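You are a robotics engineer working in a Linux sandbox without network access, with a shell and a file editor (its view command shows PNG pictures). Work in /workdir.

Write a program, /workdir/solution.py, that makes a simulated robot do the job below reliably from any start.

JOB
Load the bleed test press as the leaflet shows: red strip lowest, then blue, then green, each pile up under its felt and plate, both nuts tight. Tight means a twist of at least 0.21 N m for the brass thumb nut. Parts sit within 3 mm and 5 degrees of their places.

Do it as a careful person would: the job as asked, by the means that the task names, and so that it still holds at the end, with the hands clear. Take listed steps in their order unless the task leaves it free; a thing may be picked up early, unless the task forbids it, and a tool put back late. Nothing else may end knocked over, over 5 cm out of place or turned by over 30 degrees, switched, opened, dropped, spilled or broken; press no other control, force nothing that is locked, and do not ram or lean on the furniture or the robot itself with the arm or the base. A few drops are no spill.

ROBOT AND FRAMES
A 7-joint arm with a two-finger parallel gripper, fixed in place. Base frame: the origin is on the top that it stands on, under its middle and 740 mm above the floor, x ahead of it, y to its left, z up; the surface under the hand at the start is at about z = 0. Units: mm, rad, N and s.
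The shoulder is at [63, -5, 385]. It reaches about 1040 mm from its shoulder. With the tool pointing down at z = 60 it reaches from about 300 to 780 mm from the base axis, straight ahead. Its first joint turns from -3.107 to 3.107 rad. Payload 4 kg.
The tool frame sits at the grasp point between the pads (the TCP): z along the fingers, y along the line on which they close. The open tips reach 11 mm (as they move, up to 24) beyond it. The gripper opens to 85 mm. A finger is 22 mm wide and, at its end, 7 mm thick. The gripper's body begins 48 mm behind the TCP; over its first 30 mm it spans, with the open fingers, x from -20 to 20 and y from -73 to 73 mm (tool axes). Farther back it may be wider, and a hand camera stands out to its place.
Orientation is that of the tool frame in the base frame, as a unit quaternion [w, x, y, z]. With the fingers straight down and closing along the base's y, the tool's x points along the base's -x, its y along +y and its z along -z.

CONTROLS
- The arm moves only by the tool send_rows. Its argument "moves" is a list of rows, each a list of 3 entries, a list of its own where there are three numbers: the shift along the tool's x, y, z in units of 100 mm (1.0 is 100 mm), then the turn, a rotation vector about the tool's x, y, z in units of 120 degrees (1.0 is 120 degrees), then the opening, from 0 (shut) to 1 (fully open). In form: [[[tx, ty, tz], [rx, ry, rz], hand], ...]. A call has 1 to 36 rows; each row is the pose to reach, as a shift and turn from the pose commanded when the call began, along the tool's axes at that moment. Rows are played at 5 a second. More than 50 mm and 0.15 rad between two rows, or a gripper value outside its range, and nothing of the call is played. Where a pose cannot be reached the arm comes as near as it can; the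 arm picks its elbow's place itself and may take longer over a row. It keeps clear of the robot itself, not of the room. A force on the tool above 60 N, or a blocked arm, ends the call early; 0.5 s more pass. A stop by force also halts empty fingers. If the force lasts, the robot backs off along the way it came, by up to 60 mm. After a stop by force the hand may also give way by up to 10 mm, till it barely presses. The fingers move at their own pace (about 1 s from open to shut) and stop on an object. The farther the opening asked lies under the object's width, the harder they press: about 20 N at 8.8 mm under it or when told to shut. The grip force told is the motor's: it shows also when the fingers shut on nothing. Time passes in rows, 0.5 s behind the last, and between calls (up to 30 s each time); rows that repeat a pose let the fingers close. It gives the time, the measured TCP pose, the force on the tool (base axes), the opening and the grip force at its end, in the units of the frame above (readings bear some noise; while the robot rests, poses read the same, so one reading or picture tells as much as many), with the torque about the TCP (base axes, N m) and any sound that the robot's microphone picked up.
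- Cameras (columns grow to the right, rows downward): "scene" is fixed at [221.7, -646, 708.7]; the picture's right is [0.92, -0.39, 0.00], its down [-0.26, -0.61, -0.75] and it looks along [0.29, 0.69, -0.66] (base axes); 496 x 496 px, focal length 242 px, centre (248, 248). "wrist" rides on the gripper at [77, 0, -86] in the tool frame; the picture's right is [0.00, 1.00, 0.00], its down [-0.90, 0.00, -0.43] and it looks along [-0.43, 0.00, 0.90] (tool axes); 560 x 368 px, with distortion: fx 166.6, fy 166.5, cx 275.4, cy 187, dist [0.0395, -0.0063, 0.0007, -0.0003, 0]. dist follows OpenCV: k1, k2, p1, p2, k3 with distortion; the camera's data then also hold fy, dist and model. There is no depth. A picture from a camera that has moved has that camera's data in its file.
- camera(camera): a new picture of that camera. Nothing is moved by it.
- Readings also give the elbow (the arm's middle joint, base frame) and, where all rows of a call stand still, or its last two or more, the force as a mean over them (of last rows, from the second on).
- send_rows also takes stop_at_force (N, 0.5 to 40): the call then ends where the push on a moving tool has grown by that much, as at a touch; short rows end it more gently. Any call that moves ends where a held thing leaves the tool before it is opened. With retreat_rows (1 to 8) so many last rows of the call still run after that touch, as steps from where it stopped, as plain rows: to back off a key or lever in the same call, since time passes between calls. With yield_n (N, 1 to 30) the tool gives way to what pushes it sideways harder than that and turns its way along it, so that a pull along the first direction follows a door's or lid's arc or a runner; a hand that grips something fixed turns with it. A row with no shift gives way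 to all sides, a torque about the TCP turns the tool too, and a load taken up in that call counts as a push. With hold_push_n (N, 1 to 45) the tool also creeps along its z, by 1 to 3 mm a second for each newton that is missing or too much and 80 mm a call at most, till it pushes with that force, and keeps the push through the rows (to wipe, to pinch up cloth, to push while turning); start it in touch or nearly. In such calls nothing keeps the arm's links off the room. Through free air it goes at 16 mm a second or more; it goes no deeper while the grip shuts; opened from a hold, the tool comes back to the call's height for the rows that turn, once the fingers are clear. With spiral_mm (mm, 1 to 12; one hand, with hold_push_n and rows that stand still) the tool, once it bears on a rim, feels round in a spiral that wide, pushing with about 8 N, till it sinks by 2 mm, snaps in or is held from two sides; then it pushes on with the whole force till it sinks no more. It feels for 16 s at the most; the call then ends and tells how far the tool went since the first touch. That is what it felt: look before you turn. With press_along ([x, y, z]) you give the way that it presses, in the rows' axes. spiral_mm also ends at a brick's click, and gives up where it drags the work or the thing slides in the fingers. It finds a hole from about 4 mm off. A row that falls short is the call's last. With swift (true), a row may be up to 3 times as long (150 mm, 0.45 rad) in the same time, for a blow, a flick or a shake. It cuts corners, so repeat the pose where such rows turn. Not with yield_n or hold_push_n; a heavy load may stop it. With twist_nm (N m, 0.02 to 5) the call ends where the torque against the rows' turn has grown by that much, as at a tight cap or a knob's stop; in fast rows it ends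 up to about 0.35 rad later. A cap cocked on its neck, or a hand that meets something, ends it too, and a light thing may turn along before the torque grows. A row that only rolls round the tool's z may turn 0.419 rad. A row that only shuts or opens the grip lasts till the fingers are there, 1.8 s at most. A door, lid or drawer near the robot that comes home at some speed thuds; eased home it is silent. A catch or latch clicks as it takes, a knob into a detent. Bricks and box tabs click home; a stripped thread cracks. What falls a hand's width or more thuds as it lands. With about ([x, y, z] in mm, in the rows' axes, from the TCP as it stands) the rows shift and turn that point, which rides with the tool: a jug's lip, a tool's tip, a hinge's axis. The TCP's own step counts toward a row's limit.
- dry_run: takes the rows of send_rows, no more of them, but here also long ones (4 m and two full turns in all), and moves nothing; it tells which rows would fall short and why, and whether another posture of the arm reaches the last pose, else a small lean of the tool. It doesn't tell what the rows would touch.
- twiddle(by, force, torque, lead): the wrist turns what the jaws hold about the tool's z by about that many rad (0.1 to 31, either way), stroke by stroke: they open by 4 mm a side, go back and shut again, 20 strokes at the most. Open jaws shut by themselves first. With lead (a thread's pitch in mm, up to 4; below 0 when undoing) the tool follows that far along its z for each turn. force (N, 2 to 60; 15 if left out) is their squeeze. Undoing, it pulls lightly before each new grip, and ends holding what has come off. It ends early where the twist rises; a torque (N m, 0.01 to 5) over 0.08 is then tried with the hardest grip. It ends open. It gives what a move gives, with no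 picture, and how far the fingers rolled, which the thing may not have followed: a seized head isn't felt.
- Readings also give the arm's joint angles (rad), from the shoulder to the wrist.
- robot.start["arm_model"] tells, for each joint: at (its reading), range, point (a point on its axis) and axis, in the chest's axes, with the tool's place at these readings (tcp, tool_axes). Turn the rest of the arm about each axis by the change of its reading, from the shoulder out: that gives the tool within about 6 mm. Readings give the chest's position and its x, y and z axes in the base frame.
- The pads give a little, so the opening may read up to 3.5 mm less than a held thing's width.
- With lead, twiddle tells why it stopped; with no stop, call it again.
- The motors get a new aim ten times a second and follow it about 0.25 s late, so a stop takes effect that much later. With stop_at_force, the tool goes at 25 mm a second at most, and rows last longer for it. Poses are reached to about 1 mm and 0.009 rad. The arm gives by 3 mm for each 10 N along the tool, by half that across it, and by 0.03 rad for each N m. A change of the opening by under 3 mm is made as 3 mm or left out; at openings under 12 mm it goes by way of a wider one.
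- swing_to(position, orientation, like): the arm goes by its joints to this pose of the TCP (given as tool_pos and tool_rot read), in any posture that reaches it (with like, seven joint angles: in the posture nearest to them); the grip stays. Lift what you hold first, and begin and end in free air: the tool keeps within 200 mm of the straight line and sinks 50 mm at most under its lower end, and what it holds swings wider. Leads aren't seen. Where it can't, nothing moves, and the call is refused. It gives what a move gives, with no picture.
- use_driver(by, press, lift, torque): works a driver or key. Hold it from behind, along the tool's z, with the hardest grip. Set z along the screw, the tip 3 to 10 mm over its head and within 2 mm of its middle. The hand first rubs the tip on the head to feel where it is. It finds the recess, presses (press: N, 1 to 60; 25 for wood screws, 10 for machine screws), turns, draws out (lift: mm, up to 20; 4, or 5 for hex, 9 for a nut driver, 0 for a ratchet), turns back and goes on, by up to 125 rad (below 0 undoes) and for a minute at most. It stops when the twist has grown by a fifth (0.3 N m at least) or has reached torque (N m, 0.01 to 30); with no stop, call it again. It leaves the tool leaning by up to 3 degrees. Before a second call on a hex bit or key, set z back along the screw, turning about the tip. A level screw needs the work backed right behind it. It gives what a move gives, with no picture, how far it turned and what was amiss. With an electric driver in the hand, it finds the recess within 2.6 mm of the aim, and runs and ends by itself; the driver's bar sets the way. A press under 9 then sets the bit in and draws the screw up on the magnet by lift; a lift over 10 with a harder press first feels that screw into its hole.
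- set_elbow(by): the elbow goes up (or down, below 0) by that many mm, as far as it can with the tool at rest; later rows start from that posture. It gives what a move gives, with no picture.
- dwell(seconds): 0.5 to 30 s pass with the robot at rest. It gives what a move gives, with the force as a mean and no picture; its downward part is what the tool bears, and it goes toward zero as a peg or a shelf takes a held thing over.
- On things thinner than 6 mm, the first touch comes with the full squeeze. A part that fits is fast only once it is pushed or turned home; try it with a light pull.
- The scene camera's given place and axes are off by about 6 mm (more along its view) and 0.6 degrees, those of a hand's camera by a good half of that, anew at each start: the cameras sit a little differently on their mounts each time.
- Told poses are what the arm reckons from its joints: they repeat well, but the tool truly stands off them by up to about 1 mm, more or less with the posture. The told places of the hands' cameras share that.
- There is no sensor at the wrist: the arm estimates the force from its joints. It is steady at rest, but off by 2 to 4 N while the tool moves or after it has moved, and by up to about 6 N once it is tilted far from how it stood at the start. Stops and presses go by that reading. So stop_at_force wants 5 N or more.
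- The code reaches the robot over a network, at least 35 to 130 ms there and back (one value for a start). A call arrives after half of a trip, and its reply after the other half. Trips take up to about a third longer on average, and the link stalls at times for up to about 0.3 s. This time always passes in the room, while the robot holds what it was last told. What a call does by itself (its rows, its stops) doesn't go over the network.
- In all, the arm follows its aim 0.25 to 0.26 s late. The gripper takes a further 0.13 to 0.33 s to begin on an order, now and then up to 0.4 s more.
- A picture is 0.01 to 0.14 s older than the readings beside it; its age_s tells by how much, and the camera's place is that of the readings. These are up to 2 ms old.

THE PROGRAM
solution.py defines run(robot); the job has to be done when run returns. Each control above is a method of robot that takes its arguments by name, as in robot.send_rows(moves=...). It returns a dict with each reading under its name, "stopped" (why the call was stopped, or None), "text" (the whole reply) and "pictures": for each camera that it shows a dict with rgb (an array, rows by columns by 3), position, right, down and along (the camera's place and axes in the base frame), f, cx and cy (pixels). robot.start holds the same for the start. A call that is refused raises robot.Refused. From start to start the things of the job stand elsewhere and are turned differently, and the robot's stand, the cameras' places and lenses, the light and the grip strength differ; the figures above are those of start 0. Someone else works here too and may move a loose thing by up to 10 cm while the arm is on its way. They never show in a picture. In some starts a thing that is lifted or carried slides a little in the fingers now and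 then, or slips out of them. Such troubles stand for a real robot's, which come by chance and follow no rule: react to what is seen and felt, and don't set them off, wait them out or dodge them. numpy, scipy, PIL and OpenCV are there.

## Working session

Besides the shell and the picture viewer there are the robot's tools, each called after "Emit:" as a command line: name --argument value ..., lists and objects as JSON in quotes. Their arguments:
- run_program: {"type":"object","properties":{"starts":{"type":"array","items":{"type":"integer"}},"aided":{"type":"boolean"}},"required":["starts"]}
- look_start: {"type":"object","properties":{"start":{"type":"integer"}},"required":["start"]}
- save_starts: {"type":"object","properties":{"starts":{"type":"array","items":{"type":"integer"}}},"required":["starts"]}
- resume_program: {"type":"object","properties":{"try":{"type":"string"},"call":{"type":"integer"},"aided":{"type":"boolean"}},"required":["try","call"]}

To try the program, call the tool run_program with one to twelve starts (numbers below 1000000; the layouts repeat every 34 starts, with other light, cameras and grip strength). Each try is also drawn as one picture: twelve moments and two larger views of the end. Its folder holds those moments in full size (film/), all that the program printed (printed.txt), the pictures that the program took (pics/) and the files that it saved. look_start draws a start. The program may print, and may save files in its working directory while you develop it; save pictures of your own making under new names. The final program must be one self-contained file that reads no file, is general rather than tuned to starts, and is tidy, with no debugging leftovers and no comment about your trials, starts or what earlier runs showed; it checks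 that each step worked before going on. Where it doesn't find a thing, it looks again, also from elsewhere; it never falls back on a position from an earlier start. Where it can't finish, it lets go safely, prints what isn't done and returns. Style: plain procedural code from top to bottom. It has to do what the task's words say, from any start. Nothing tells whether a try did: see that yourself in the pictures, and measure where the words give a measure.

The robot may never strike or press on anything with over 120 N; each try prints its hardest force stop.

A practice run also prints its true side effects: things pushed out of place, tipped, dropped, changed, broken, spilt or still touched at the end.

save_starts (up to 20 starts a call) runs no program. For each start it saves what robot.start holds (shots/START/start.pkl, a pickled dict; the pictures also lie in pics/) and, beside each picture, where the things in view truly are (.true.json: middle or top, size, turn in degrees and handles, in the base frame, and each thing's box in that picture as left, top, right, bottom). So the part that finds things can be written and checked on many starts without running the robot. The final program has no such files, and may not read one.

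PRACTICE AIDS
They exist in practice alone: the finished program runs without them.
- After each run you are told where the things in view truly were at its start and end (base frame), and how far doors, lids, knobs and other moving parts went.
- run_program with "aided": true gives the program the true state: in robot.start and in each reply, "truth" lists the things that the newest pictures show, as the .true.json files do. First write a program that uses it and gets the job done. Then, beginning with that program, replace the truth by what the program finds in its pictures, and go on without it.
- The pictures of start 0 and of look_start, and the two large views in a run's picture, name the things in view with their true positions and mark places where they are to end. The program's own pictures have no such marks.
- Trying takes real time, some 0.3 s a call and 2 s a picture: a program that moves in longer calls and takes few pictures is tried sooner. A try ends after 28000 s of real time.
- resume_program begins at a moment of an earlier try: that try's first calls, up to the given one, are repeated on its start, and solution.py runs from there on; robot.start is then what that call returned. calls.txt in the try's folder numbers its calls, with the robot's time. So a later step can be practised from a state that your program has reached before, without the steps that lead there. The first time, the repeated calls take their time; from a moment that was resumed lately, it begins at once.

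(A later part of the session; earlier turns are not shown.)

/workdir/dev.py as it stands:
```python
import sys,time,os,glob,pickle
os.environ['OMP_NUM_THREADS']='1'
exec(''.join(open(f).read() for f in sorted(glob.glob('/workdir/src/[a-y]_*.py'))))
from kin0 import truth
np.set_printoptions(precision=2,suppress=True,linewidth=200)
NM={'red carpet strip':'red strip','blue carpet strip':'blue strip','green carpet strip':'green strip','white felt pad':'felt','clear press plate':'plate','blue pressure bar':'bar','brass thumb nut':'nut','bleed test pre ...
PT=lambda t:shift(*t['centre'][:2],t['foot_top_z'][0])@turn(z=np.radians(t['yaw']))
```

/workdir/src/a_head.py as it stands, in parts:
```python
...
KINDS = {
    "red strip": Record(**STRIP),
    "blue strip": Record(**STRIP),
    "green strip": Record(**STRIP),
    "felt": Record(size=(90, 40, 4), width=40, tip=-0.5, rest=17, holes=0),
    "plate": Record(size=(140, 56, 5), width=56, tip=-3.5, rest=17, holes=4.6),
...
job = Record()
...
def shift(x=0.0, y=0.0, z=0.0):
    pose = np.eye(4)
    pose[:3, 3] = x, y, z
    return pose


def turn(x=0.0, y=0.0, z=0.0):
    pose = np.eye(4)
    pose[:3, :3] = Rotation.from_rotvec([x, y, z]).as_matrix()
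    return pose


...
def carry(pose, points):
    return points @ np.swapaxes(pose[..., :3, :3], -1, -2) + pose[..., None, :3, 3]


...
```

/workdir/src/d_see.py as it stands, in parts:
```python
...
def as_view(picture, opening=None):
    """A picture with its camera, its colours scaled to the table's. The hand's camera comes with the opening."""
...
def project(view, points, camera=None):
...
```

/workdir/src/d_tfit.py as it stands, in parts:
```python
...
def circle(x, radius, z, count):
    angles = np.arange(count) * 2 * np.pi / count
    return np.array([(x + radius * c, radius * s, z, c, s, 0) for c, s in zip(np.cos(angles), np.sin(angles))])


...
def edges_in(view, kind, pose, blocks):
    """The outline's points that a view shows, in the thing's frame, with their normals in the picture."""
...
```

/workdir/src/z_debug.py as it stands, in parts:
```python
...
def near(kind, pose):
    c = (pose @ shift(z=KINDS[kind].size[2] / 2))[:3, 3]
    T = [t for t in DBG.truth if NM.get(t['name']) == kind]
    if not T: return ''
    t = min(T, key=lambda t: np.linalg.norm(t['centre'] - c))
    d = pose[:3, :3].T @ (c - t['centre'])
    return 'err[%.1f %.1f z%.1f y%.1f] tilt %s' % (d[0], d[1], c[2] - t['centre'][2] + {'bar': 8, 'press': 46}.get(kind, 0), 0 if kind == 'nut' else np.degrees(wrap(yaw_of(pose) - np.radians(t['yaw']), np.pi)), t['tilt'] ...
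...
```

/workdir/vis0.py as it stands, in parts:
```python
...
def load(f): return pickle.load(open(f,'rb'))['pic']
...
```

```bash
cd /workdir; cat runs/015_start0/printed.txt | cut -c1-200 | head -230; ls runs/015_start0 | head -80
```

```text
   0.0   spot green strip 0.54(608,70)
   0.0   spot plate 0.60(221,159)
  22.6   spot press 0.70(427,199) 0.27(211,163)
  22.6   fit find_press press v 3 (429.5 200.8 0.0 y0.3 t0.0) share 0.52 e 0.72 err[-0.5 0.8 z0.0 y0.3] tilt 0
  41.4   fit find_press press v 7 (429.3 199.5 0.0 y-0.2 t0.0) share 0.90 e 0.22 err[-0.7 -0.5 z0.0 y-0.2] tilt 0
  41.4   eye [-1.1 -0.2 -2.9 -4.7 -0.4  5.4]
  41.4   leaflet (532.6 506.9 0.0 y0.8 t0.0) [([473.0, 505.0, 133.0], 3.0)]
  41.4   spot bar 0.90(397,328) 0.51(655,220) 0.13(337,292) 0.12(457,366)
  41.4   spot blue strip 0.83(636,221) 0.56(376,325) 0.21(456,311) 0.03(594,193)
  41.4   spot felt 0.72(744,121) 0.58(758,195) 0.54(728,45) 0.37(136,-146) 0.35(-37,247) 0.28(388,365)
  41.4   spot green strip 0.79(606,69) 0.03(640,99) 0.03(572,39) 0.00(382,119)
  41.4   spot nut 0.82(349,-49) 0.82(349,112) 0.05(483,-223) 0.05(243,-189) 0.04(181,-187)
  41.4   spot plate 0.76(219,160) 0.73(157,328) 0.71(189,244) 0.04(191,96) 0.04(615,70) 0.04(273,126)
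  41.4   spot red strip 0.81(620,145) 0.06(358,-16) 0.06(454,-188) 0.05(172,-184)
  41.4 PLAN red strip cost 0 lean -0 side 0 at (620.5 145.8 17.0 y168.0 t0.0)
  67.1   fit locate red strip v 8 (624.8 145.2 17.0 y169.2 t0.0) share 0.50 e 0.71 err[-1.0 0.6 z-0.5 y0.2] tilt 0
  77.5   fit measure_hold red strip v 9 (427.2 99.5 129.8 y-0.1 t0.2) share 0.48 e 0.76 err[-0.8 0.5 z-0.7 y-0.1] tilt 0
  77.5   hold change [-1.5 -0.1 -0.1 -0.  -0.1  0.2] nominal err[0.7 0.6 z-0.6 y-0.2] tilt 0 op 40.2
  77.5   fit check_press press v 9 (429.6 199.6 -0.1 y-0.7 t0.0) share 0.95 e 0.29 err[-0.4 -0.4 z-0.1 y-0.7] tilt 0
  84.4   fit measure_hold red strip v 10 (432.2 200.5 32.0 y-0.6 t0.3) share 0.55 e 0.70 err[1.2 0.5 z0.5 y-0.6] tilt 0
  84.4   hold change [ 2.4  0.1  0.  -0.   0.  -0.1] nominal err[-1.2 0.4 z0.5 y-0.5] tilt 0 op 40.2
  94.1   fit check_press press v 11 (429.3 199.3 0.0 y-0.2 t0.0) share 0.60 e 0.60 err[-0.7 -0.7 z0.0 y-0.2] tilt 0
  94.1   fit lies_right red strip v 11 (428.8 200.4 18.0 y0.7 t0.0) share 0.62 e 0.63 err[0.8 0.4 z-0.5 y0.7] tilt 0
  94.1 PLAN felt cost 0 lean -0 side 0 at (728.5 45.8 17.0 y168.0 t0.0)
  99.6   fit locate felt v 12 (730.6 46.0 17.0 y169.0 t0.0) share 1.00 e 0.18 err[0.4 0.1 z0.0 y-0.0] tilt 0
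 111.7   fit measure_hold felt v 13 (428.4 98.3 130.0 y-0.4 t0.6) share 0.88 e 0.32 err[-0.6 -0.7 z0.0 y-0.4] tilt 1
 111.7   hold change [-0.2 -0.7  0.2  0.   0.2 -0.1] nominal err[-0.4 0.1 z-0.2 y-0.2] tilt 1 op 40.2
 111.7   fit check_press press v 13 (429.7 198.9 -0.3 y-0.2 t0.0) share 1.00 e 0.09 err[-0.3 -1.1 z-0.3 y-0.2] tilt 0
 117.8   fit measure_hold felt v 14 (428.9 198.8 43.3 y-0.7 t0.3) share 0.75 e 0.41 err[-1.1 -1.3 z0.3 y-0.7] tilt 1
 117.8   hold change [-0.8 -0.4 -0.1 -0.  -0.  -0.3] nominal err[-0.3 -0.8 z0.4 y-0.4] tilt 1 op 40.2
 127.5   fit check_press press v 15 (429.5 199.0 -0.3 y-0.1 t0.0) share 1.00 e 0.11 err[-0.5 -1.0 z-0.3 y-0.1] tilt 0
 127.5   fit lies_right felt v 15 (429.2 197.7 29.0 y-0.4 t0.0) share 0.54 e 0.66 err[-0.8 -3.3 z0.0 y-0.4] tilt 0
 127.5 PLAN plate cost 1 lean -0 side 0 at (157.5 328.8 17.0 y20.0 t0.0)
 133.0   fit locate plate v 16 (154.8 327.2 17.0 y20.8 t0.0) share 0.57 e 0.46 err[-1.4 -0.3 z-0.5 y-0.2] tilt 0
 144.8   fit measure_hold plate v 17 (431.0 97.9 129.6 y-0.4 t0.3) share 0.44 e 0.77 err[0.0 -1.1 z1.1 y-0.4] tilt 0
 144.8   hold change [ 1.3 -0.8  0.  -0.   0.   0.1] nominal err[-1.2 -0.3 z1.1 y-0.5] tilt 0 op 56.2
 144.8   fit check_press press v 17 (429.5 198.3 -0.0 y-0.1 t0.0) share 1.00 e 0.12 err[-0.5 -1.7 z-0.0 y-0.1] tilt 0
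 161.9   fit check_press press v 18 (429.3 199.1 -0.1 y-0.2 t0.0) share 1.00 e 0.10 err[-0.7 -0.9 z-0.1 y-0.2] tilt 0
 161.9 PLAN blue strip cost 1 lean -0 side 0 at (636.5 221.8 17.0 y168.0 t0.0)
 167.5   fit locate blue strip v 19 (639.8 223.2 17.0 y169.1 t0.0) share 0.50 e 0.78 err[-0.8 -0.4 z-0.5 y0.1] tilt 0
 178.3   fit measure_hold blue strip v 20 (426.8 99.4 129.7 y-0.3 t0.2) share 0.50 e 0.76 err[-1.2 0.4 z1.2 y-0.3] tilt 0
 178.3   hold change [-1.7  0.6 -0.  -0.   0.   0. ] nominal err[0.4 -0.2 z1.2 y-0.3] tilt 0 op 40.2
 178.3   fit check_press press v 20 (429.8 198.8 -0.0 y-0.2 t0.0) share 1.00 e 0.08 err[-0.2 -1.2 z-0.0 y-0.2] tilt 0
 184.0   fit measure_hold blue strip v 21 (429.2 199.3 51.6 y-0.5 t0.2) share 0.50 e 0.77 err[-0.8 0.3 z1.1 y-0.5] tilt 1
 184.0   hold change [ 0.2 -0.3  0.  -0.  -0.  -0. ] nominal err[-1.0 0.6 z1.1 y-0.4] tilt 1 op 40.2
 191.7   fit check_press press v 22 (429.4 199.2 -0.2 y-0.1 t0.0) share 1.00 e 0.09 err[-0.6 -0.8 z-0.2 y-0.1] tilt 0
 191.7   fit lies_right blue strip v 22 (430.7 197.8 38.0 y0.0 t0.0) share 0.50 e 0.69 err[0.7 -1.2 z0.5 y0.0] tilt 0
 191.7 PLAN blue strip cost 9 lean -0 side 0 at (430.7 197.8 38.0 y0.0 t0.0)
 194.9   fit locate blue strip v 23 (431.1 199.4 38.0 y-0.1 t0.0) share 0.50 e 0.71 err[1.1 0.4 z0.5 y-0.1] tilt 0
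 203.4   fit measure_hold blue strip v 24 (426.6 99.2 129.6 y0.1 t0.3) share 0.56 e 0.66 err[-1.4 0.2 z-0.9 y0.1] tilt 0
 203.4   hold change [-2.3  0.2 -0.2  0.  -0.2  0.1] nominal err[0.9 -0.0 z-0.7 y0.0] tilt 0 op 40.2
 203.4   fit check_press press v 24 (429.5 198.9 -0.0 y-0.2 t0.0) share 1.00 e 0.07 err[-0.5 -1.1 z-0.0 y-0.2] tilt 0
 209.1   fit measure_hold blue strip v 25 (429.2 198.9 51.6 y-0.2 t0.4) share 0.57 e 0.63 err[-0.9 -0.1 z-0.9 y-0.2] tilt 1
 209.1   hold change [-0.2 -0.1 -0.3  0.  -0.3  0.1] nominal err[-0.7 -0.0 z-0.7 y-0.3] tilt 1 op 40.2
 218.6   fit check_press press v 26 (429.4 199.3 -0.3 y-0.2 t0.0) share 1.00 e 0.11 err[-0.6 -0.7 z-0.3 y-0.2] tilt 0
 218.6   fit lies_right blue strip v 26 (431.7 199.7 38.0 y-0.7 t0.0) share 0.50 e 0.68 err[1.7 0.7 z0.5 y0.3] tilt 0
 218.6 PLAN blue strip cost 10 lean -0 side 0 at (431.7 199.7 38.0 y-0.7 t0.0)
 222.2   fit locate blue strip v 27 (431.7 198.5 38.0 y0.8 t0.0) share 0.50 e 0.74 err[1.7 -0.5 z0.5 y1.8] tilt 0
 230.8   fit measure_hold blue strip v 28 (427.1 99.3 130.0 y-1.2 t0.1) share 0.50 e 0.81 err[-0.9 0.3 z0.5 y-0.2] tilt 0
 230.8   hold change [-1.7  0.6 -0.  -0.  -0.  -1. ] nominal err[0.9 -0.3 z0.5 y0.8] tilt 0 op 40.6
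 230.8   fit check_press press v 28 (429.5 198.9 -0.0 y-0.3 t0.0) share 1.00 e 0.07 err[-0.5 -1.1 z-0.0 y-0.3] tilt 0
 236.5   fit measure_hold blue strip v 29 (432.1 199.0 51.9 y-0.0 t0.1) share 0.48 e 0.78 err[2.1 0.0 z0.4 y-0.0] tilt 0
 236.5   hold change [ 2.6 -0.2  0.   0.   0.  -0.1] nominal err[-0.5 0.2 z0.4 y0.1] tilt 0 op 40.6
 245.8   fit check_press press v 30 (429.5 199.3 -0.2 y-0.1 t0.0) share 1.00 e 0.10 err[-0.5 -0.7 z-0.2 y-0.1] tilt 0
 245.8   fit lies_right blue strip v 30 (429.6 198.2 38.0 y-0.0 t0.0) share 0.54 e 0.67 err[1.6 -0.8 z0.5 y-1.0] tilt 0
 245.8 PLAN felt cost 0 lean -0 side 0 at (744.5 121.8 17.0 y168.0 t0.0)
 251.6   fit locate felt v 31 (745.0 122.6 17.0 y169.1 t0.0) share 1.00 e 0.19 err[0.9 0.5 z0.0 y0.1] tilt 0
 264.1   fit measure_hold felt v 32 (429.3 98.8 130.0 y-0.4 t0.4) share 0.83 e 0.32 err[-0.7 -1.2 z0.0 y-0.4] tilt 0
 264.1   hold change [ 0.3 -0.9  0.1 -0.   0.1 -0.1] nominal err[-1.0 -0.3 z-0.1 y-0.3] tilt 0 op 40.2
 264.1   fit check_press press v 32 (429.8 198.8 -0.0 y-0.2 t0.0) share 1.00 e 0.09 err[-0.2 -1.2 z-0.0 y-0.2] tilt 0
 269.6   fit measure_hold felt v 33 (429.6 199.7 62.8 y-0.6 t0.4) share 0.62 e 0.56 err[-1.4 -0.3 z-0.2 y-0.6] tilt 1
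 269.6   hold change [-0.3  0.3 -0.1  0.  -0.  -0.1] nominal err[-1.0 -0.6 z-0.1 y-0.5] tilt 1 op 40.2
 275.5   fit check_press press v 34 (429.6 199.2 -0.2 y-0.2 t0.0) share 0.96 e 0.13 err[-0.4 -0.8 z-0.2 y-0.2] tilt 0
 275.5   fit lies_right felt v 34 (429.5 199.3 49.0 y0.3 t0.0) share 0.62 e 0.36 err[-0.5 -0.7 z0.0 y0.3] tilt 0
 275.5 PLAN plate cost 3 lean -0 side 20 at (189.5 244.8 17.0 y20.0 t0.0)
 279.9   fit locate plate v 35 (187.8 243.5 17.0 y20.9 t0.0) share 0.86 e 0.30 err[-0.3 -0.4 z-0.5 y-0.1] tilt 0
 293.8   fit measure_hold plate v 36 (429.8 98.4 129.9 y-0.3 t0.3) share 0.68 e 0.60 err[-0.2 -0.7 z0.4 y-0.3] tilt 0
 293.8   hold change [-0.  -0.9  0.3  0.   0.4 -0.1] nominal err[-0.2 0.3 z0.1 y-0.2] tilt 0 op 56.2
 293.8   fit check_press press v 36 (429.4 198.6 -0.0 y0.0 t0.0) share 0.25 e 0.11 err[-0.6 -1.4 z-0.0 y0.0] tilt 0
 305.2   STOP stopped in row 11: the force on the tool changed by as much as was ask (430.6 200.0 92.5 y-0.2 t0.4) F [-0.3, 1.2, -0.1] op 56.2 
 308.1   fit measure_hold plate v 37 (429.4 99.1 129.7 y-0.4 t0.5) share 0.64 e 0.59 err[-0.6 -1.0 z0.2 y-0.4] tilt 0
 308.1   hold change [ 0.8 -0.   0.1 -0.   0.4 -0.1] nominal err[-1.4 -0.9 z0.2 y-0.3] tilt 0 op 56.2
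 308.1   fit check_press press v 37 (429.1 198.5 -0.0 y0.1 t0.0) share 0.25 e 0.06 err[-0.9 -1.5 z-0.0 y0.1] tilt 0
 323.5   fit check_press press v 38 (429.2 199.6 -0.2 y-0.2 t0.0) share 1.00 e 0.10 err[-0.8 -0.4 z-0.2 y-0.2] tilt 0
 323.5 PLAN green strip cost 0 lean -0 side 0 at (606.5 69.8 17.0 y168.0 t0.0)
 328.6   fit locate green strip v 39 (609.9 68.1 17.0 y168.9 t0.0) share 0.46 e 0.72 err[-0.3 1.9 z-0.5 y-0.1] tilt 0
 341.9   fit measure_hold green strip v 40 (427.0 99.3 130.2 y-0.6 t0.0) share 0.50 e 0.70 err[-1.0 0.3 z0.7 y-0.6] tilt 1
 341.9   hold change [-1.8  0.2  0.  -0.   0.  -0.3] nominal err[0.7 0.1 z0.7 y-0.2] tilt 1 op 40.2
 341.9   fit check_press press v 40 (429.8 198.7 -0.0 y-0.3 t0.0) share 1.00 e 0.10 err[-0.2 -1.3 z-0.0 y-0.3] tilt 0
 346.8   fit measure_hold green strip v 41 (428.6 199.8 71.3 y-0.2 t0.0) share 0.38 e 0.82 err[-1.4 -0.2 z-0.2 y-0.2] tilt 1
 346.8   hold change [ 0.  0.  0. -0. -0.  0.] nominal err[-1.0 -0.2 z-0.2 y-0.0] tilt 1 op 40.2
 356.3   fit check_press press v 42 (429.6 199.1 -0.3 y-0.2 t0.0) share 1.00 e 0.11 err[-0.4 -0.9 z-0.3 y-0.2] tilt 0
 356.3   fit lies_right green strip v 42 (429.9 197.6 58.0 y-0.3 t0.0) share 0.38 e 0.84 err[-1.1 -1.4 z0.5 y-0.3] tilt 0
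 356.3 PLAN felt cost 5 lean -4 side -20 at (758.5 195.8 17.0 y168.0 t0.0)
 362.1   fit locate felt v 43 (759.7 198.9 17.0 y169.0 t0.0) share 1.00 e 0.29 err[1.1 1.3 z0.0 y0.0] tilt 0
 375.0   fit measure_hold felt v 44 (427.5 98.7 129.7 y-0.6 t0.1) share 0.79 e 0.49 err[-2.5 -0.3 z-0.3 y0.4] tilt 1
 375.0   hold change [-1.8 -0.7 -0.2  0.  -0.3 -0.5] nominal err[-0.7 0.3 z-0.1 y0.9] tilt 1 op 40.2
 375.0   fit check_press press v 44 (429.3 198.9 -0.0 y-0.2 t0.0) share 1.00 e 0.09 err[-0.7 -1.1 z-0.0 y-0.2] tilt 0
 379.6   fit measure_hold felt v 45 (431.2 199.2 83.1 y-0.3 t0.3) share 0.79 e 0.34 err[-1.8 -0.8 z0.1 y-0.3] tilt 1
 379.6   hold change [ 0.7 -0.3  0.   0.   0.1 -0.2] nominal err[-2.5 -0.4 z0.1 y-0.1] tilt 1 op 40.2
 387.2   fit check_press press v 46 (429.2 199.3 -0.2 y-0.2 t0.0) share 1.00 e 0.08 err[-0.8 -0.7 z-0.2 y-0.2] tilt 0
 387.2   fit lies_right felt v 46 (431.3 199.5 69.0 y0.2 t0.0) share 0.69 e 0.29 err[0.3 -0.5 z1.0 y0.2] tilt 0
 387.2 PLAN felt cost 9 lean -0 side 0 at (431.3 199.5 69.0 y0.2 t0.0)
 390.5   fit locate felt v 47 (429.3 199.5 69.0 y0.0 t0.0) share 0.88 e 0.23 err[-1.7 -0.5 z1.0 y0.0] tilt 0
 400.4   fit measure_hold felt v 48 (430.4 98.0 130.4 y-0.1 t0.3) share 0.75 e 0.43 err[-0.6 -1.0 z0.4 y-0.1] tilt 1
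 400.4   hold change [ 1.1 -0.2 -0.3 -0.  -0.1  0.2] nominal err[-1.7 -0.8 z0.7 y-0.2] tilt 1 op 40.2
 400.4   fit check_press press v 48 (429.6 198.8 -0.0 y-0.3 t0.0) share 1.00 e 0.08 err[-0.4 -1.2 z-0.0 y-0.3] tilt 0
 405.2   fit measure_hold felt v 49 (428.3 198.6 82.8 y-0.5 t0.4) share 0.88 e 0.37 err[-0.8 -0.4 z-0.2 y-0.5] tilt 1
 405.2   hold change [-0.6 -0.8 -0.1 -0.  -0.  -0.3] nominal err[-0.1 0.4 z-0.1 y-0.2] tilt 1 op 40.2
 414.5   fit check_press press v 50 (429.1 199.0 -0.2 y-0.2 t0.0) share 1.00 e 0.09 err[-0.9 -1.0 z-0.2 y-0.2] tilt 0
 414.5   fit lies_right felt v 50 (429.1 199.5 69.0 y0.2 t0.0) share 0.83 e 0.35 err[-0.9 -0.5 z1.0 y0.2] tilt 0
 414.5 PLAN plate cost 8 lean 8 side 0 at (219.5 160.8 17.0 y20.0 t0.0)
 418.9   fit locate plate v 51 (219.7 159.5 17.0 y20.9 t0.0) share 0.64 e 0.57 err[-0.5 -0.3 z-0.5 y-0.1] tilt 0
 435.5   fit measure_hold plate v 52 (429.3 97.8 129.1 y0.1 t0.0) share 0.36 e 0.90 err[-0.7 -1.2 z-0.4 y0.1] tilt 0
 435.5   hold change [ 0. -0.  0.  0.  0. -0.] nominal err[-1.2 -0.7 z-0.3 y-0.3] tilt 0 op 56.2
 435.5   fit check_press press v 52 (429.8 198.5 -0.0 y-0.2 t0.0) share 0.50 e 0.05 err[-0.2 -1.5 z-0.0 y-0.2] tilt 0
 449.7   fit check_press press v 53 (429.5 199.3 -0.5 y-0.3 t0.0) share 1.00 e 0.17 err[-0.4 -0.7 z-0.5 y-0.3] tilt 0
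 449.7 PLAN bar cost 1 lean -0 side 0 at (397.5 328.8 0.0 y172.0 t0.0)
 454.1   fit locate bar v 54 (397.3 329.8 0.0 y170.5 t0.0) share 0.86 e 0.32 err[0.6 0.3 z-0.0 y-0.5] tilt 0
 467.8   fit measure_hold bar v 55 (428.7 98.7 130.4 y-0.5 t0.2) share 0.72 e 0.49 err[-1.2 -0.3 z-0.6 y-0.5] tilt 0
 467.8   hold change [-0.5 -0.2 -0.1 -0.   0.  -0.3] nominal err[-0.7 -0.0 z-0.5 y-0.2] tilt 0 op 14.0
 467.8   fit check_press press v 55 (429.3 199.1 -0.0 y-0.3 t0.0) share 1.00 e 0.07 err[-0.7 -0.9 z-0.0 y-0.3] tilt 0
 482.0   fit check_press press v 56 (429.5 199.3 0.1 y-0.2 t0.0) share 0.95 e 0.12 err[-0.5 -0.7 z0.1 y-0.2] tilt 0
 482.0 PLAN nut cost 0 lean -0 side 0 at (349.5 112.8 0.0 y0.0 t0.0)
 487.0   fit locate nut v 57 (349.5 112.8 0.0 y0.0 t0.0) share 0.70 e 0.63 err[-0.5 -0.2 z0.0 y0.0] tilt 0
 496.6   fit measure_hold nut v 58 (487.4 97.6 129.5 y-0.2 t0.2) share 0.70 e 0.57 err[-0.6 -1.3 z-0.5 y0.0] tilt 0
 496.6   hold change [ 0.4 -0.9 -0.1 -0.  -0.   0. ] nominal err[-1.0 -0.5 z-0.4 y0.0] tilt 0 op 27.7
 496.6   fit check_press press v 58 (429.9 199.1 -0.1 y-0.2 t0.0) share 1.00 e 0.05 err[-0.1 -0.9 z-0.1 y-0.2] tilt 0
 511.6   fit check_press press v 59 (429.7 199.5 -0.1 y-0.2 t0.0) share 0.93 e 0.15 err[-0.3 -0.5 z-0.1 y-0.2] tilt 0
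 519.4   fit check_press press v 60 (429.5 199.8 -0.1 y-0.1 t0.0) share 0.75 e 0.05 err[-0.5 -0.2 z-0.1 y-0.1] tilt 0
 519.4   fit reach_nut nut v 60 (487.6 199.5 95.0 y-0.1 t0.0) share 0.36 e 0.93 err[-0.4 -0.5 z-0.0 y0.0] tilt 0
 631.4 NUT (58.0, 30.159289474462014) (np.float64(30.162907352443124), False)
 631.4 PLAN nut cost 0 lean -0 side 0 at (349.5 -49.2 0.0 y0.0 t0.0)
 637.0   fit locate nut v 61 (350.3 -50.8 0.0 y0.0 t0.0) share 0.71 e 0.51 err[-0.7 -0.8 z0.0 y0.0] tilt 0
 647.9   fit measure_hold nut v 62 (371.1 99.5 129.9 y0.1 t0.3) share 0.65 e 0.60 err[-0.9 -0.5 z-0.1 y0.0] tilt 0
 647.9   hold change [ 0.1 -0.3 -0.1 -0.  -0.  -0. ] nominal err[-1.0 -0.2 z-0.0 y0.0] tilt 0 op 28.1
 647.9   fit check_press press v 62 (429.4 198.6 -0.1 y-0.3 t0.0) share 0.75 e 0.07 err[-0.6 -1.4 z-0.1 y-0.3] tilt 0
 659.4   STOP stopped in row 10: the force on the tool changed by as much as was ask (371.3 200.2 126.7 y-0.2 t0.0) F [0.4, 0.4, 0.3] op 28.1 
 662.0   fit check_press press v 63 (429.5 199.0 0.0 y-0.3 t0.0) share 0.00 e 0.04 err[-0.5 -1.0 z0.0 y-0.3] tilt 0
 670.0   fit check_press press v 64 (429.1 199.5 0.1 y-0.3 t0.0) share 0.89 e 0.18 err[-0.9 -0.5 z0.1 y-0.3] tilt 0
 670.0   fit reach_nut nut v 64 (371.5 199.6 95.0 y-0.3 t0.0) share 0.36 e 0.98 err[-0.5 -0.4 z-0.0 y0.0] tilt 0
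 785.0 NUT (-58.0, 30.159289474462014) (np.float64(30.15144944472688), False)
 787.7   fit check_press press v 65 (428.5 199.4 0.1 y-0.2 t0.0) share 0.89 e 0.17 err[-1.5 -0.6 z0.1 y-0.2] tilt 0
 787.7   fit reach_nut nut v 65 (370.9 199.3 89.0 y-0.2 t0.0) share 0.57 e 0.65 err[-1.1 -0.7 z0.0 y0.0] tilt 0
 837.0   STOP stopped in row 3: the torque grew by the amount asked; the commanded p (370.8 200.6 118.9 y113.4 t0.1) F [1.7, -0.7, -0.4] op 27.3 
 849.9 NUT (-58.0, 12.566370614359172, 0.28) (np.float64(12.564678423861976), False)
 854.1   fit check_press press v 66 (428.8 199.8 0.0 y-0.2 t0.0) share 0.75 e 0.04 err[-0.2 -0.2 z0.0 y-0.2] tilt 0
 854.1   fit reach_nut nut v 66 (486.8 199.3 89.0 y-0.2 t0.0) share 0.57 e 0.62 err[-0.2 -0.7 z-0.0 y0.0] tilt 0
 907.3   STOP stopped in row 5: the torque grew by the amount asked; the commanded p (487.4 200.7 118.6 y93.5 t0.2) F [0.7, -1.3, 0.1] op 27.3 
 914.2   STOP stopped in row 7: the torque grew by the amount asked; the commanded p (487.1 199.5 118.9 y92.5 t0.2) F [1.7, 0.1, 1.5] op 27.3 
 917.9 NUT (58.0, 12.566370614359172, 0.28) (np.float64(12.107147683277214), True)
 922.2   fit check_press press v 67 (428.8 199.7 0.1 y-0.5 t0.0) share 0.89 e 0.20 err[-1.2 -0.3 z0.1 y-0.5] tilt 0
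 922.2   fit reach_nut nut v 67 (371.0 200.1 88.0 y-0.5 t0.0) share 0.43 e 0.76 err[-1.0 0.1 z1.0 y0.0] tilt 0
 933.0   STOP stopped in row 14: the torque grew by the amount asked; the commanded  (371.1 200.7 118.9 y-26.1 t0.1) F [-0.2, 0.4, 1.6] op 27.3 
 941.1   STOP stopped in row 7: the torque grew by the amount asked; the commanded p (370.6 198.9 119.4 y56.5 t0.3) F [0.2, -2.2, 0.5] op 27.7 
 950.4   STOP stopped in row 14: the torque grew by the amount asked; the commanded  (371.1 200.5 119.1 y-31.4 t0.1) F [0.5, 0.4, 0.5] op 27.7 
 958.7   STOP stopped in row 4: the torque grew by the amount asked; the commanded p (371.4 200.0 119.4 y88.7 t0.2) F [-0.9, -2.0, -0.8] op 27.7 
 996.9 NUT (-58.0, 12.566370614359172, 0.28) (np.float64(12.563311944121585), False)
1000.9   fit check_press press v 68 (429.0 200.0 0.0 y-0.7 t0.0) share 0.75 e 0.03 err[-1.0 -0.0 z0.0 y0.3] tilt 0
1000.9   fit reach_nut nut v 68 (486.8 199.4 88.0 y-0.7 t0.0) share 0.64 e 0.61 err[-1.3 0.4 z-0.0 y0.0] tilt 0
1032.9   STOP stopped in row 2: the torque grew by the amount asked; the commanded p (486.9 201.4 117.8 y98.9 t0.4) F [0.9, -1.5, 0.7] op 28.1 
1038.8   STOP stopped in row 4: the torque grew by the amount asked; the commanded p (487.1 198.7 119.0 y78.2 t0.4) F [1.2, -0.9, 0.7] op 27.7 
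1047.2   STOP stopped in row 12: the torque grew by the amount asked; the commanded  (487.6 199.2 118.9 y-12.7 t0.3) F [0.0, 0.9, -0.6] op 27.7 
1056.0   STOP stopped in row 3: the torque grew by the amount asked; the commanded p (487.4 199.9 118.5 y78.3 t0.3) F [0.7, -0.9, -0.1] op 27.3 
1065.1   STOP stopped in row 4: the torque grew by the amount asked; the commanded p (487.3 199.3 118.2 y76.2 t0.5) F [0.3, -0.7, -0.7] op 27.7 
1083.3 NUT (58.0, 12.566370614359172, 0.28) (np.float64(12.559817060621276), False)
1087.8   fit check_press press v 69 (428.5 199.6 0.0 y-1.1 t0.0) share 0.89 e 0.20 err[-1.5 -0.5 z0.0 y-0.1] tilt 0
1087.8   fit reach_nut nut v 69 (370.7 200.8 88.0 y-1.1 t0.0) share 0.43 e 0.76 err[-1.3 -0.3 z1.0 y0.0] tilt 0
1097.1   STOP stopped in row 3: the torque grew by the amount asked; the commanded p (371.2 200.5 118.5 y92.9 t0.2) F [-0.1, -1.4, 0.2] op 27.7 
1104.0   STOP stopped in row 3: the torque grew by the amount asked; the commanded p (371.3 200.3 119.4 y94.1 t0.0) F [0.3, -0.9, 0.3] op 27.3 
1110.3 NUT (-58.0, 12.566370614359172, 0.28) (np.float64(0.7807308562845927), True)
1113.7   fit check_press press v 70 (429.0 199.9 0.0 y-1.1 t0.0) share 0.75 e 0.05 err[-1.0 -0.2 z0.0 y-0.1] tilt 0
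1113.7   fit reach_nut nut v 70 (486.9 198.9 88.0 y-1.1 t0.0) share 0.64 e 0.58 err[-1.1 -0.1 z1.0 y0.0] tilt 0
1123.2   STOP stopped in row 5: the torque grew by the amount asked; the commanded p (486.7 197.7 115.4 y74.4 t0.4) F [0.6, -1.9, 0.0] op 27.7 
1130.6   STOP stopped in row 4: the torque grew by the amount asked; the commanded p (487.1 198.6 117.9 y73.2 t0.3) F [0.3, 0.2, 0.1] op 27.7 
1148.8   STOP stopped in row 2: the torque grew by the amount asked; the commanded p (487.4 197.9 118.9 y105.0 t0.3) F [0.8, -2.0, 0.3] op 27.7 
1154.1   STOP stopped in row 4: the torque grew by the amount asked; the commanded p (487.3 199.0 118.3 y74.9 t0.1) F [-1.4, 0.2, 0.1] op 27.7 
1159.7   STOP stopped in row 4: the torque grew by the amount asked; the commanded p (487.5 199.4 118.3 y74.4 t0.3) F [-0.9, 0.3, -1.3] op 27.7 
1175.2   STOP stopped in row 4: the torque grew by the amount asked; the commanded p (487.2 198.2 118.1 y74.3 t0.2) F [0.5, 0.4, -0.1] op 27.3 
1182.7   STOP stopped in row 9: the torque grew by the amount asked; the commanded p (486.7 198.3 118.0 y15.6 t0.0) F [0.7, 0.9, 0.4] op 27.3 
1189.8   STOP stopped in row 2: the torque grew by the amount asked; the commanded p (486.8 200.7 118.4 y104.5 t0.1) F [1.0, -1.4, 0.4] op 27.3 
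1193.7 NUT (58.0, 12.566370614359172, 0.28) (np.float64(10.474961851115742), True)
Not done: tightening the nuts. Reason: the nuts did not come tight.
calls.txt
film
film.png
pics
printed.txt
solution.py
v000.pkl
v001.pkl
v002.pkl
v003.pkl
v004.pkl
v005.pkl
v006.pkl
v007.pkl
v008.pkl
v009.pkl
v010.pkl
v011.pkl
v012.pkl
v013.pkl
v014.pkl
v015.pkl
v016.pkl
v017.pkl
v018.pkl
v019.pkl
v020.pkl
v021.pkl
v022.pkl
v023.pkl
v024.pkl
v025.pkl
v026.pkl
v027.pkl
v028.pkl
v029.pkl
v030.pkl
v031.pkl
v032.pkl
v033.pkl
v034.pkl
v035.pkl
v036.pkl
v037.pkl
v038.pkl
v039.pkl
v040.pkl
v041.pkl
v042.pkl
v043.pkl
v044.pkl
v045.pkl
v046.pkl
v047.pkl
v048.pkl
v049.pkl
v050.pkl
v051.pkl
v052.pkl
v053.pkl
v054.pkl
v055.pkl
v056.pkl
v057.pkl
v058.pkl
v059.pkl
v060.pkl
v061.pkl
v062.pkl
v063.pkl
v064.pkl
v065.pkl
v066.pkl
v067.pkl
v068.pkl
v069.pkl
v070.pkl
```

View /workdir/runs/015_start0/film.png

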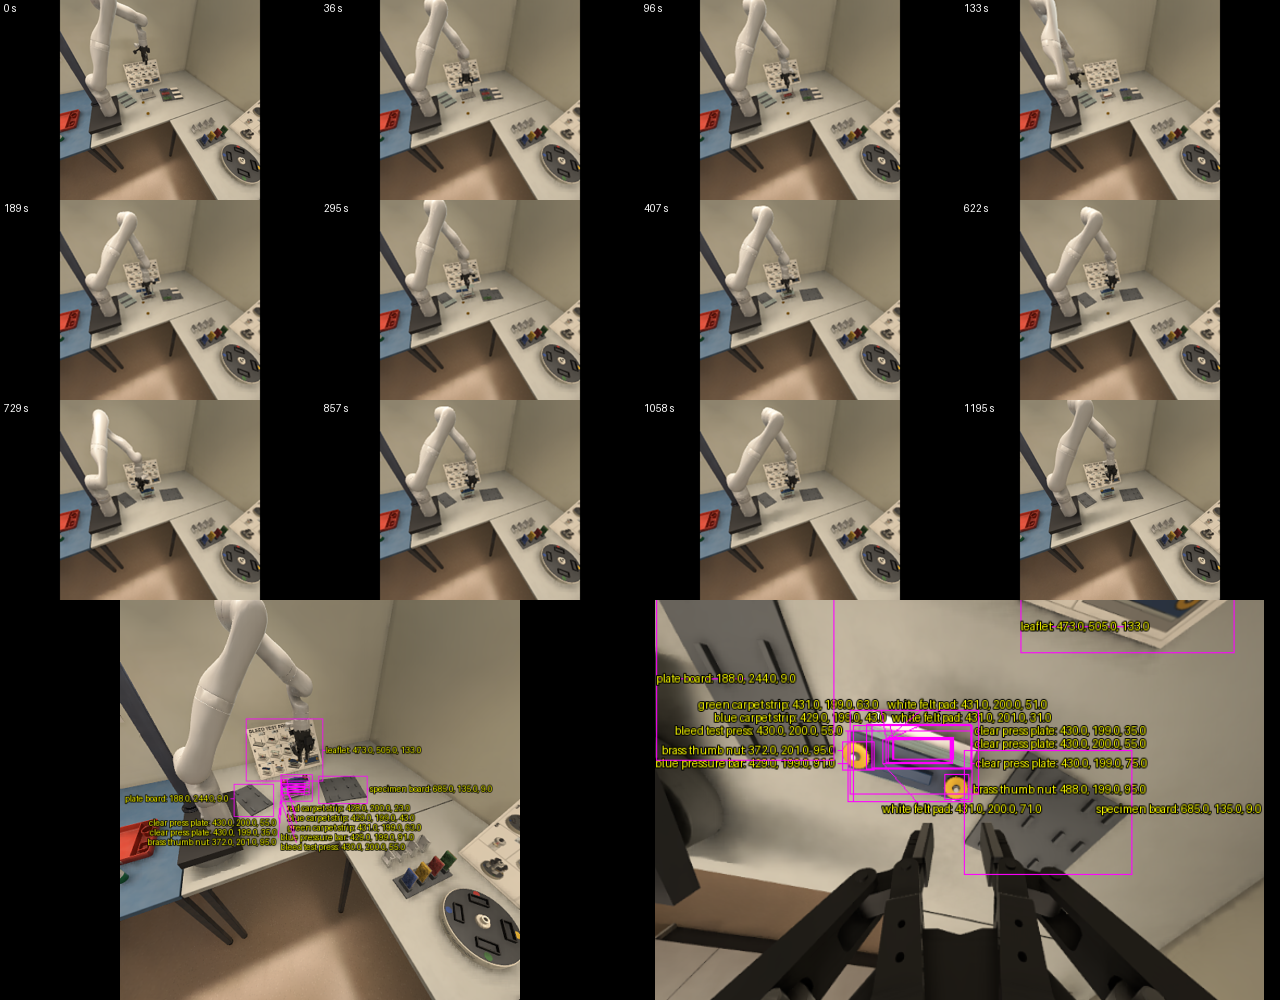

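```bash
cd /workdir; cat >> dev.py <<'EOF'
def loadv(run,n):
    r=pickle.load(open(glob.glob(f'/workdir/runs/{run:03d}_*')[0]+f'/v{n:03d}.pkl','rb'))
    for k,v in r['job'].items(): setattr(job,k,v)
    job.tool=r['tool']
    v=as_view(r['pic'],r['opening']); v.raw=r['pic']['rgb'][...,:3]; v.truth=r['truth']; v.by=r['by']; v.t=r['t']; v.n=n
    return v
def crop(v,kind,pose,S=6,marks=True,pad=14,extra=None):
    L,W,H=KINDS[kind].size
    box=np.array([(x*L/2,y*W/2,z) for x in(-1,1) for y in (-1,1) for z in (0,H)])
    px=project(v,carry(pose,box)); lo=np.maximum(px.min(0)-pad,0).astype(int); hi=np.minimum(px.max(0)+pad,v.raw.shape[1::-1]).astype(int)
    im=cv2.resize(np.ascontiguousarray(v.raw[lo[1]:hi[1],lo[0]:hi[0]]),None,fx=S,fy=S,interpolation=cv2.INTER_CUBIC)
    if marks:
        pts=edges_in(v,kind,pose,())[0] if extra is None else extra
        for p in project(v,carry(pose,pts)):
            cv2.circle(im,tuple(((p-lo+0.5)*S).astype(int)),1,(255,255,0),-1)
    cv2.putText(im,str(v.n),(2,12),0,0.45,(255,255,255),1)
    return im
def sheet(ims,out,cols=2):
    h=max(i.shape[0] for i in ims);w=max(i.shape[1] for i in ims)
    rows=-(-len(ims)//cols);M=np.zeros((rows*h,cols*w,3),np.uint8)
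    for k,i in enumerate(ims): M[k//cols*h:k//cols*h+i.shape[0],k%cols*w:k%cols*w+i.shape[1]]=i
    cv2.imwrite(out,M[...,::-1])
def tpose(v,kind,near=None):
    T=[t for t in v.truth if NM.get(t['name'])==kind]
    if near is not None: T.sort(key=lambda t:np.linalg.norm(np.array(t['centre'])-near[:3]))
    t=T[0]; return shift(*t['centre'][:2],t['centre'][2]-KINDS[kind].size[2]/2-{'bar':8,'press':46}.get(kind,0))@turn(z=np.radians(t['yaw']))
EOF
cat > t2.py <<'EOF'
from dev import *
ims=[]
for n,k in ((8,'red strip'),(9,'red strip'),(19,'blue strip'),(22,'blue strip'),(39,'green strip'),(41,'green strip')):
    v=loadv(15,n); p=shift(-0.6,-0.6,0)@tpose(v,k)
    ims.append(crop(v,k,p,S=5 if n in(9,41) else 8,pad=8))
sheet(ims,'pics/a.png',2)
EOF
python3 t2.py
```

```text
(no output)
```

View /workdir/pics/a.png

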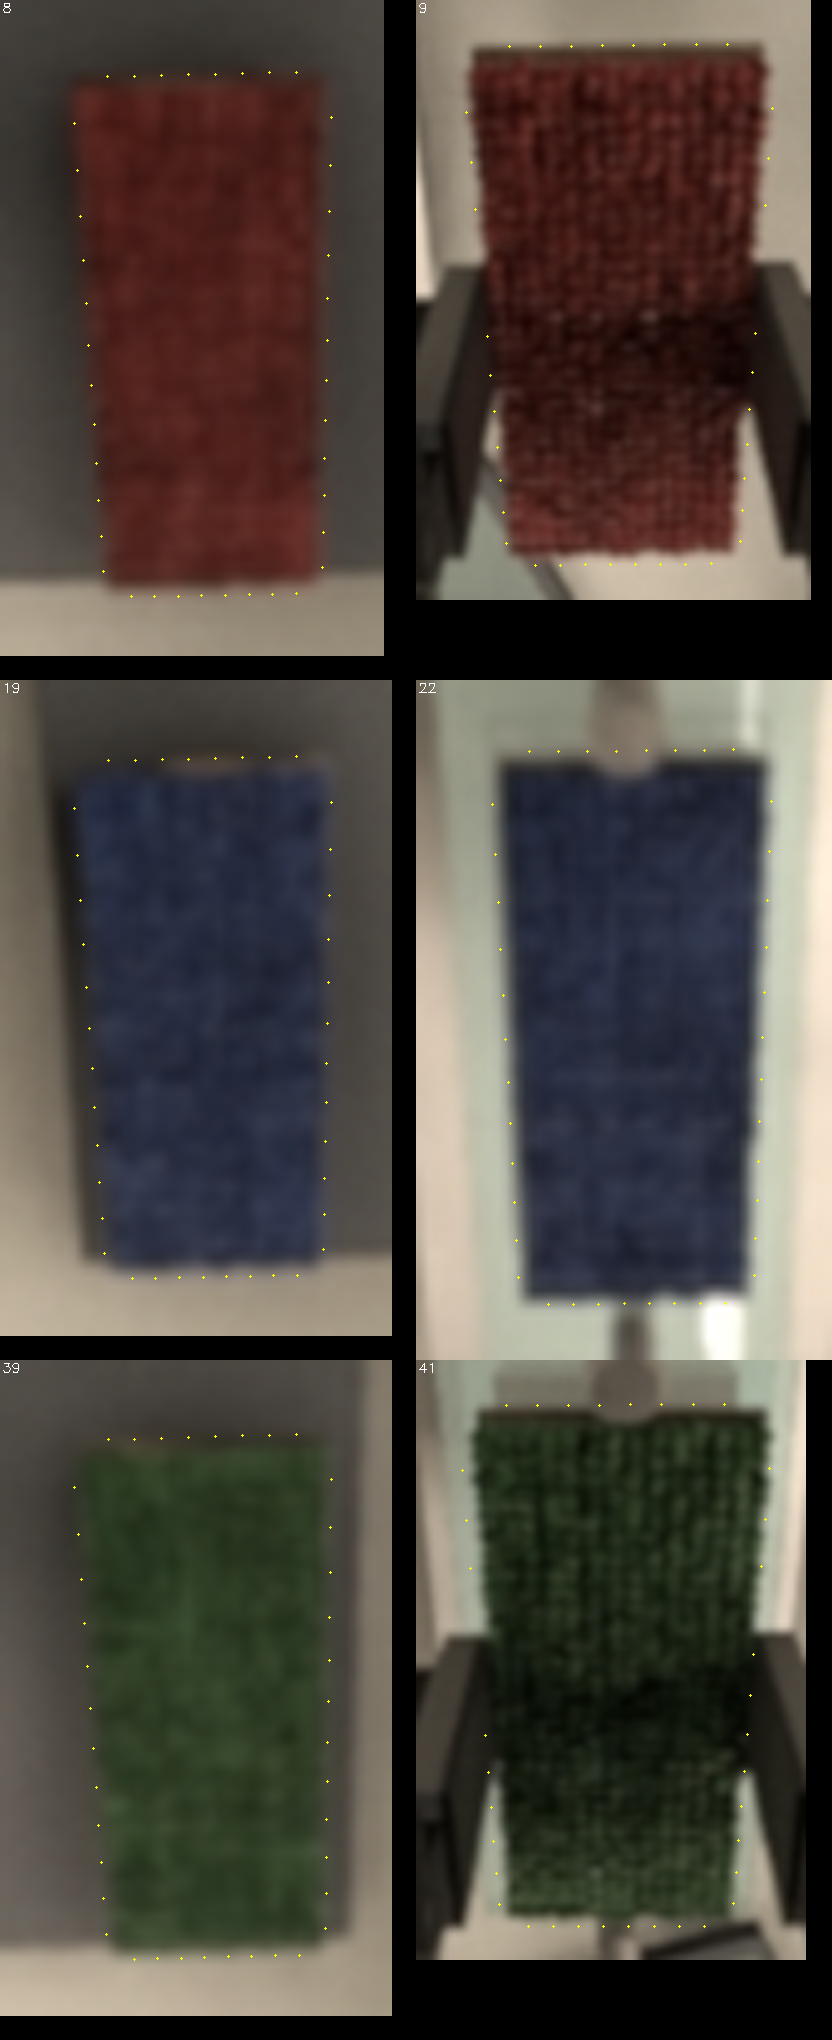

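```bash
cd /workdir; cat > t2.py <<'EOF'
from dev import *
ims=[]
for n,k in ((16,'plate'),(17,'plate'),(52,'plate'),(55,'bar'),(57,'nut'),(58,'nut'),(65,'nut'),(15,'felt')):
    v=loadv(15,n); p=shift(-0.6,-0.6,0)@tpose(v,k,job.tool[:3,3]-[0,0,100*(n in(16,57,65,15))])
    ims.append(crop(v,k,p,S={17:2.5,52:2.5,55:2.5,16:5,57:12,58:7,65:10,15:6}[n],pad=8))
sheet(ims,'pics/a.png',4)
EOF
python3 t2.py
```

```text
(no output)
```

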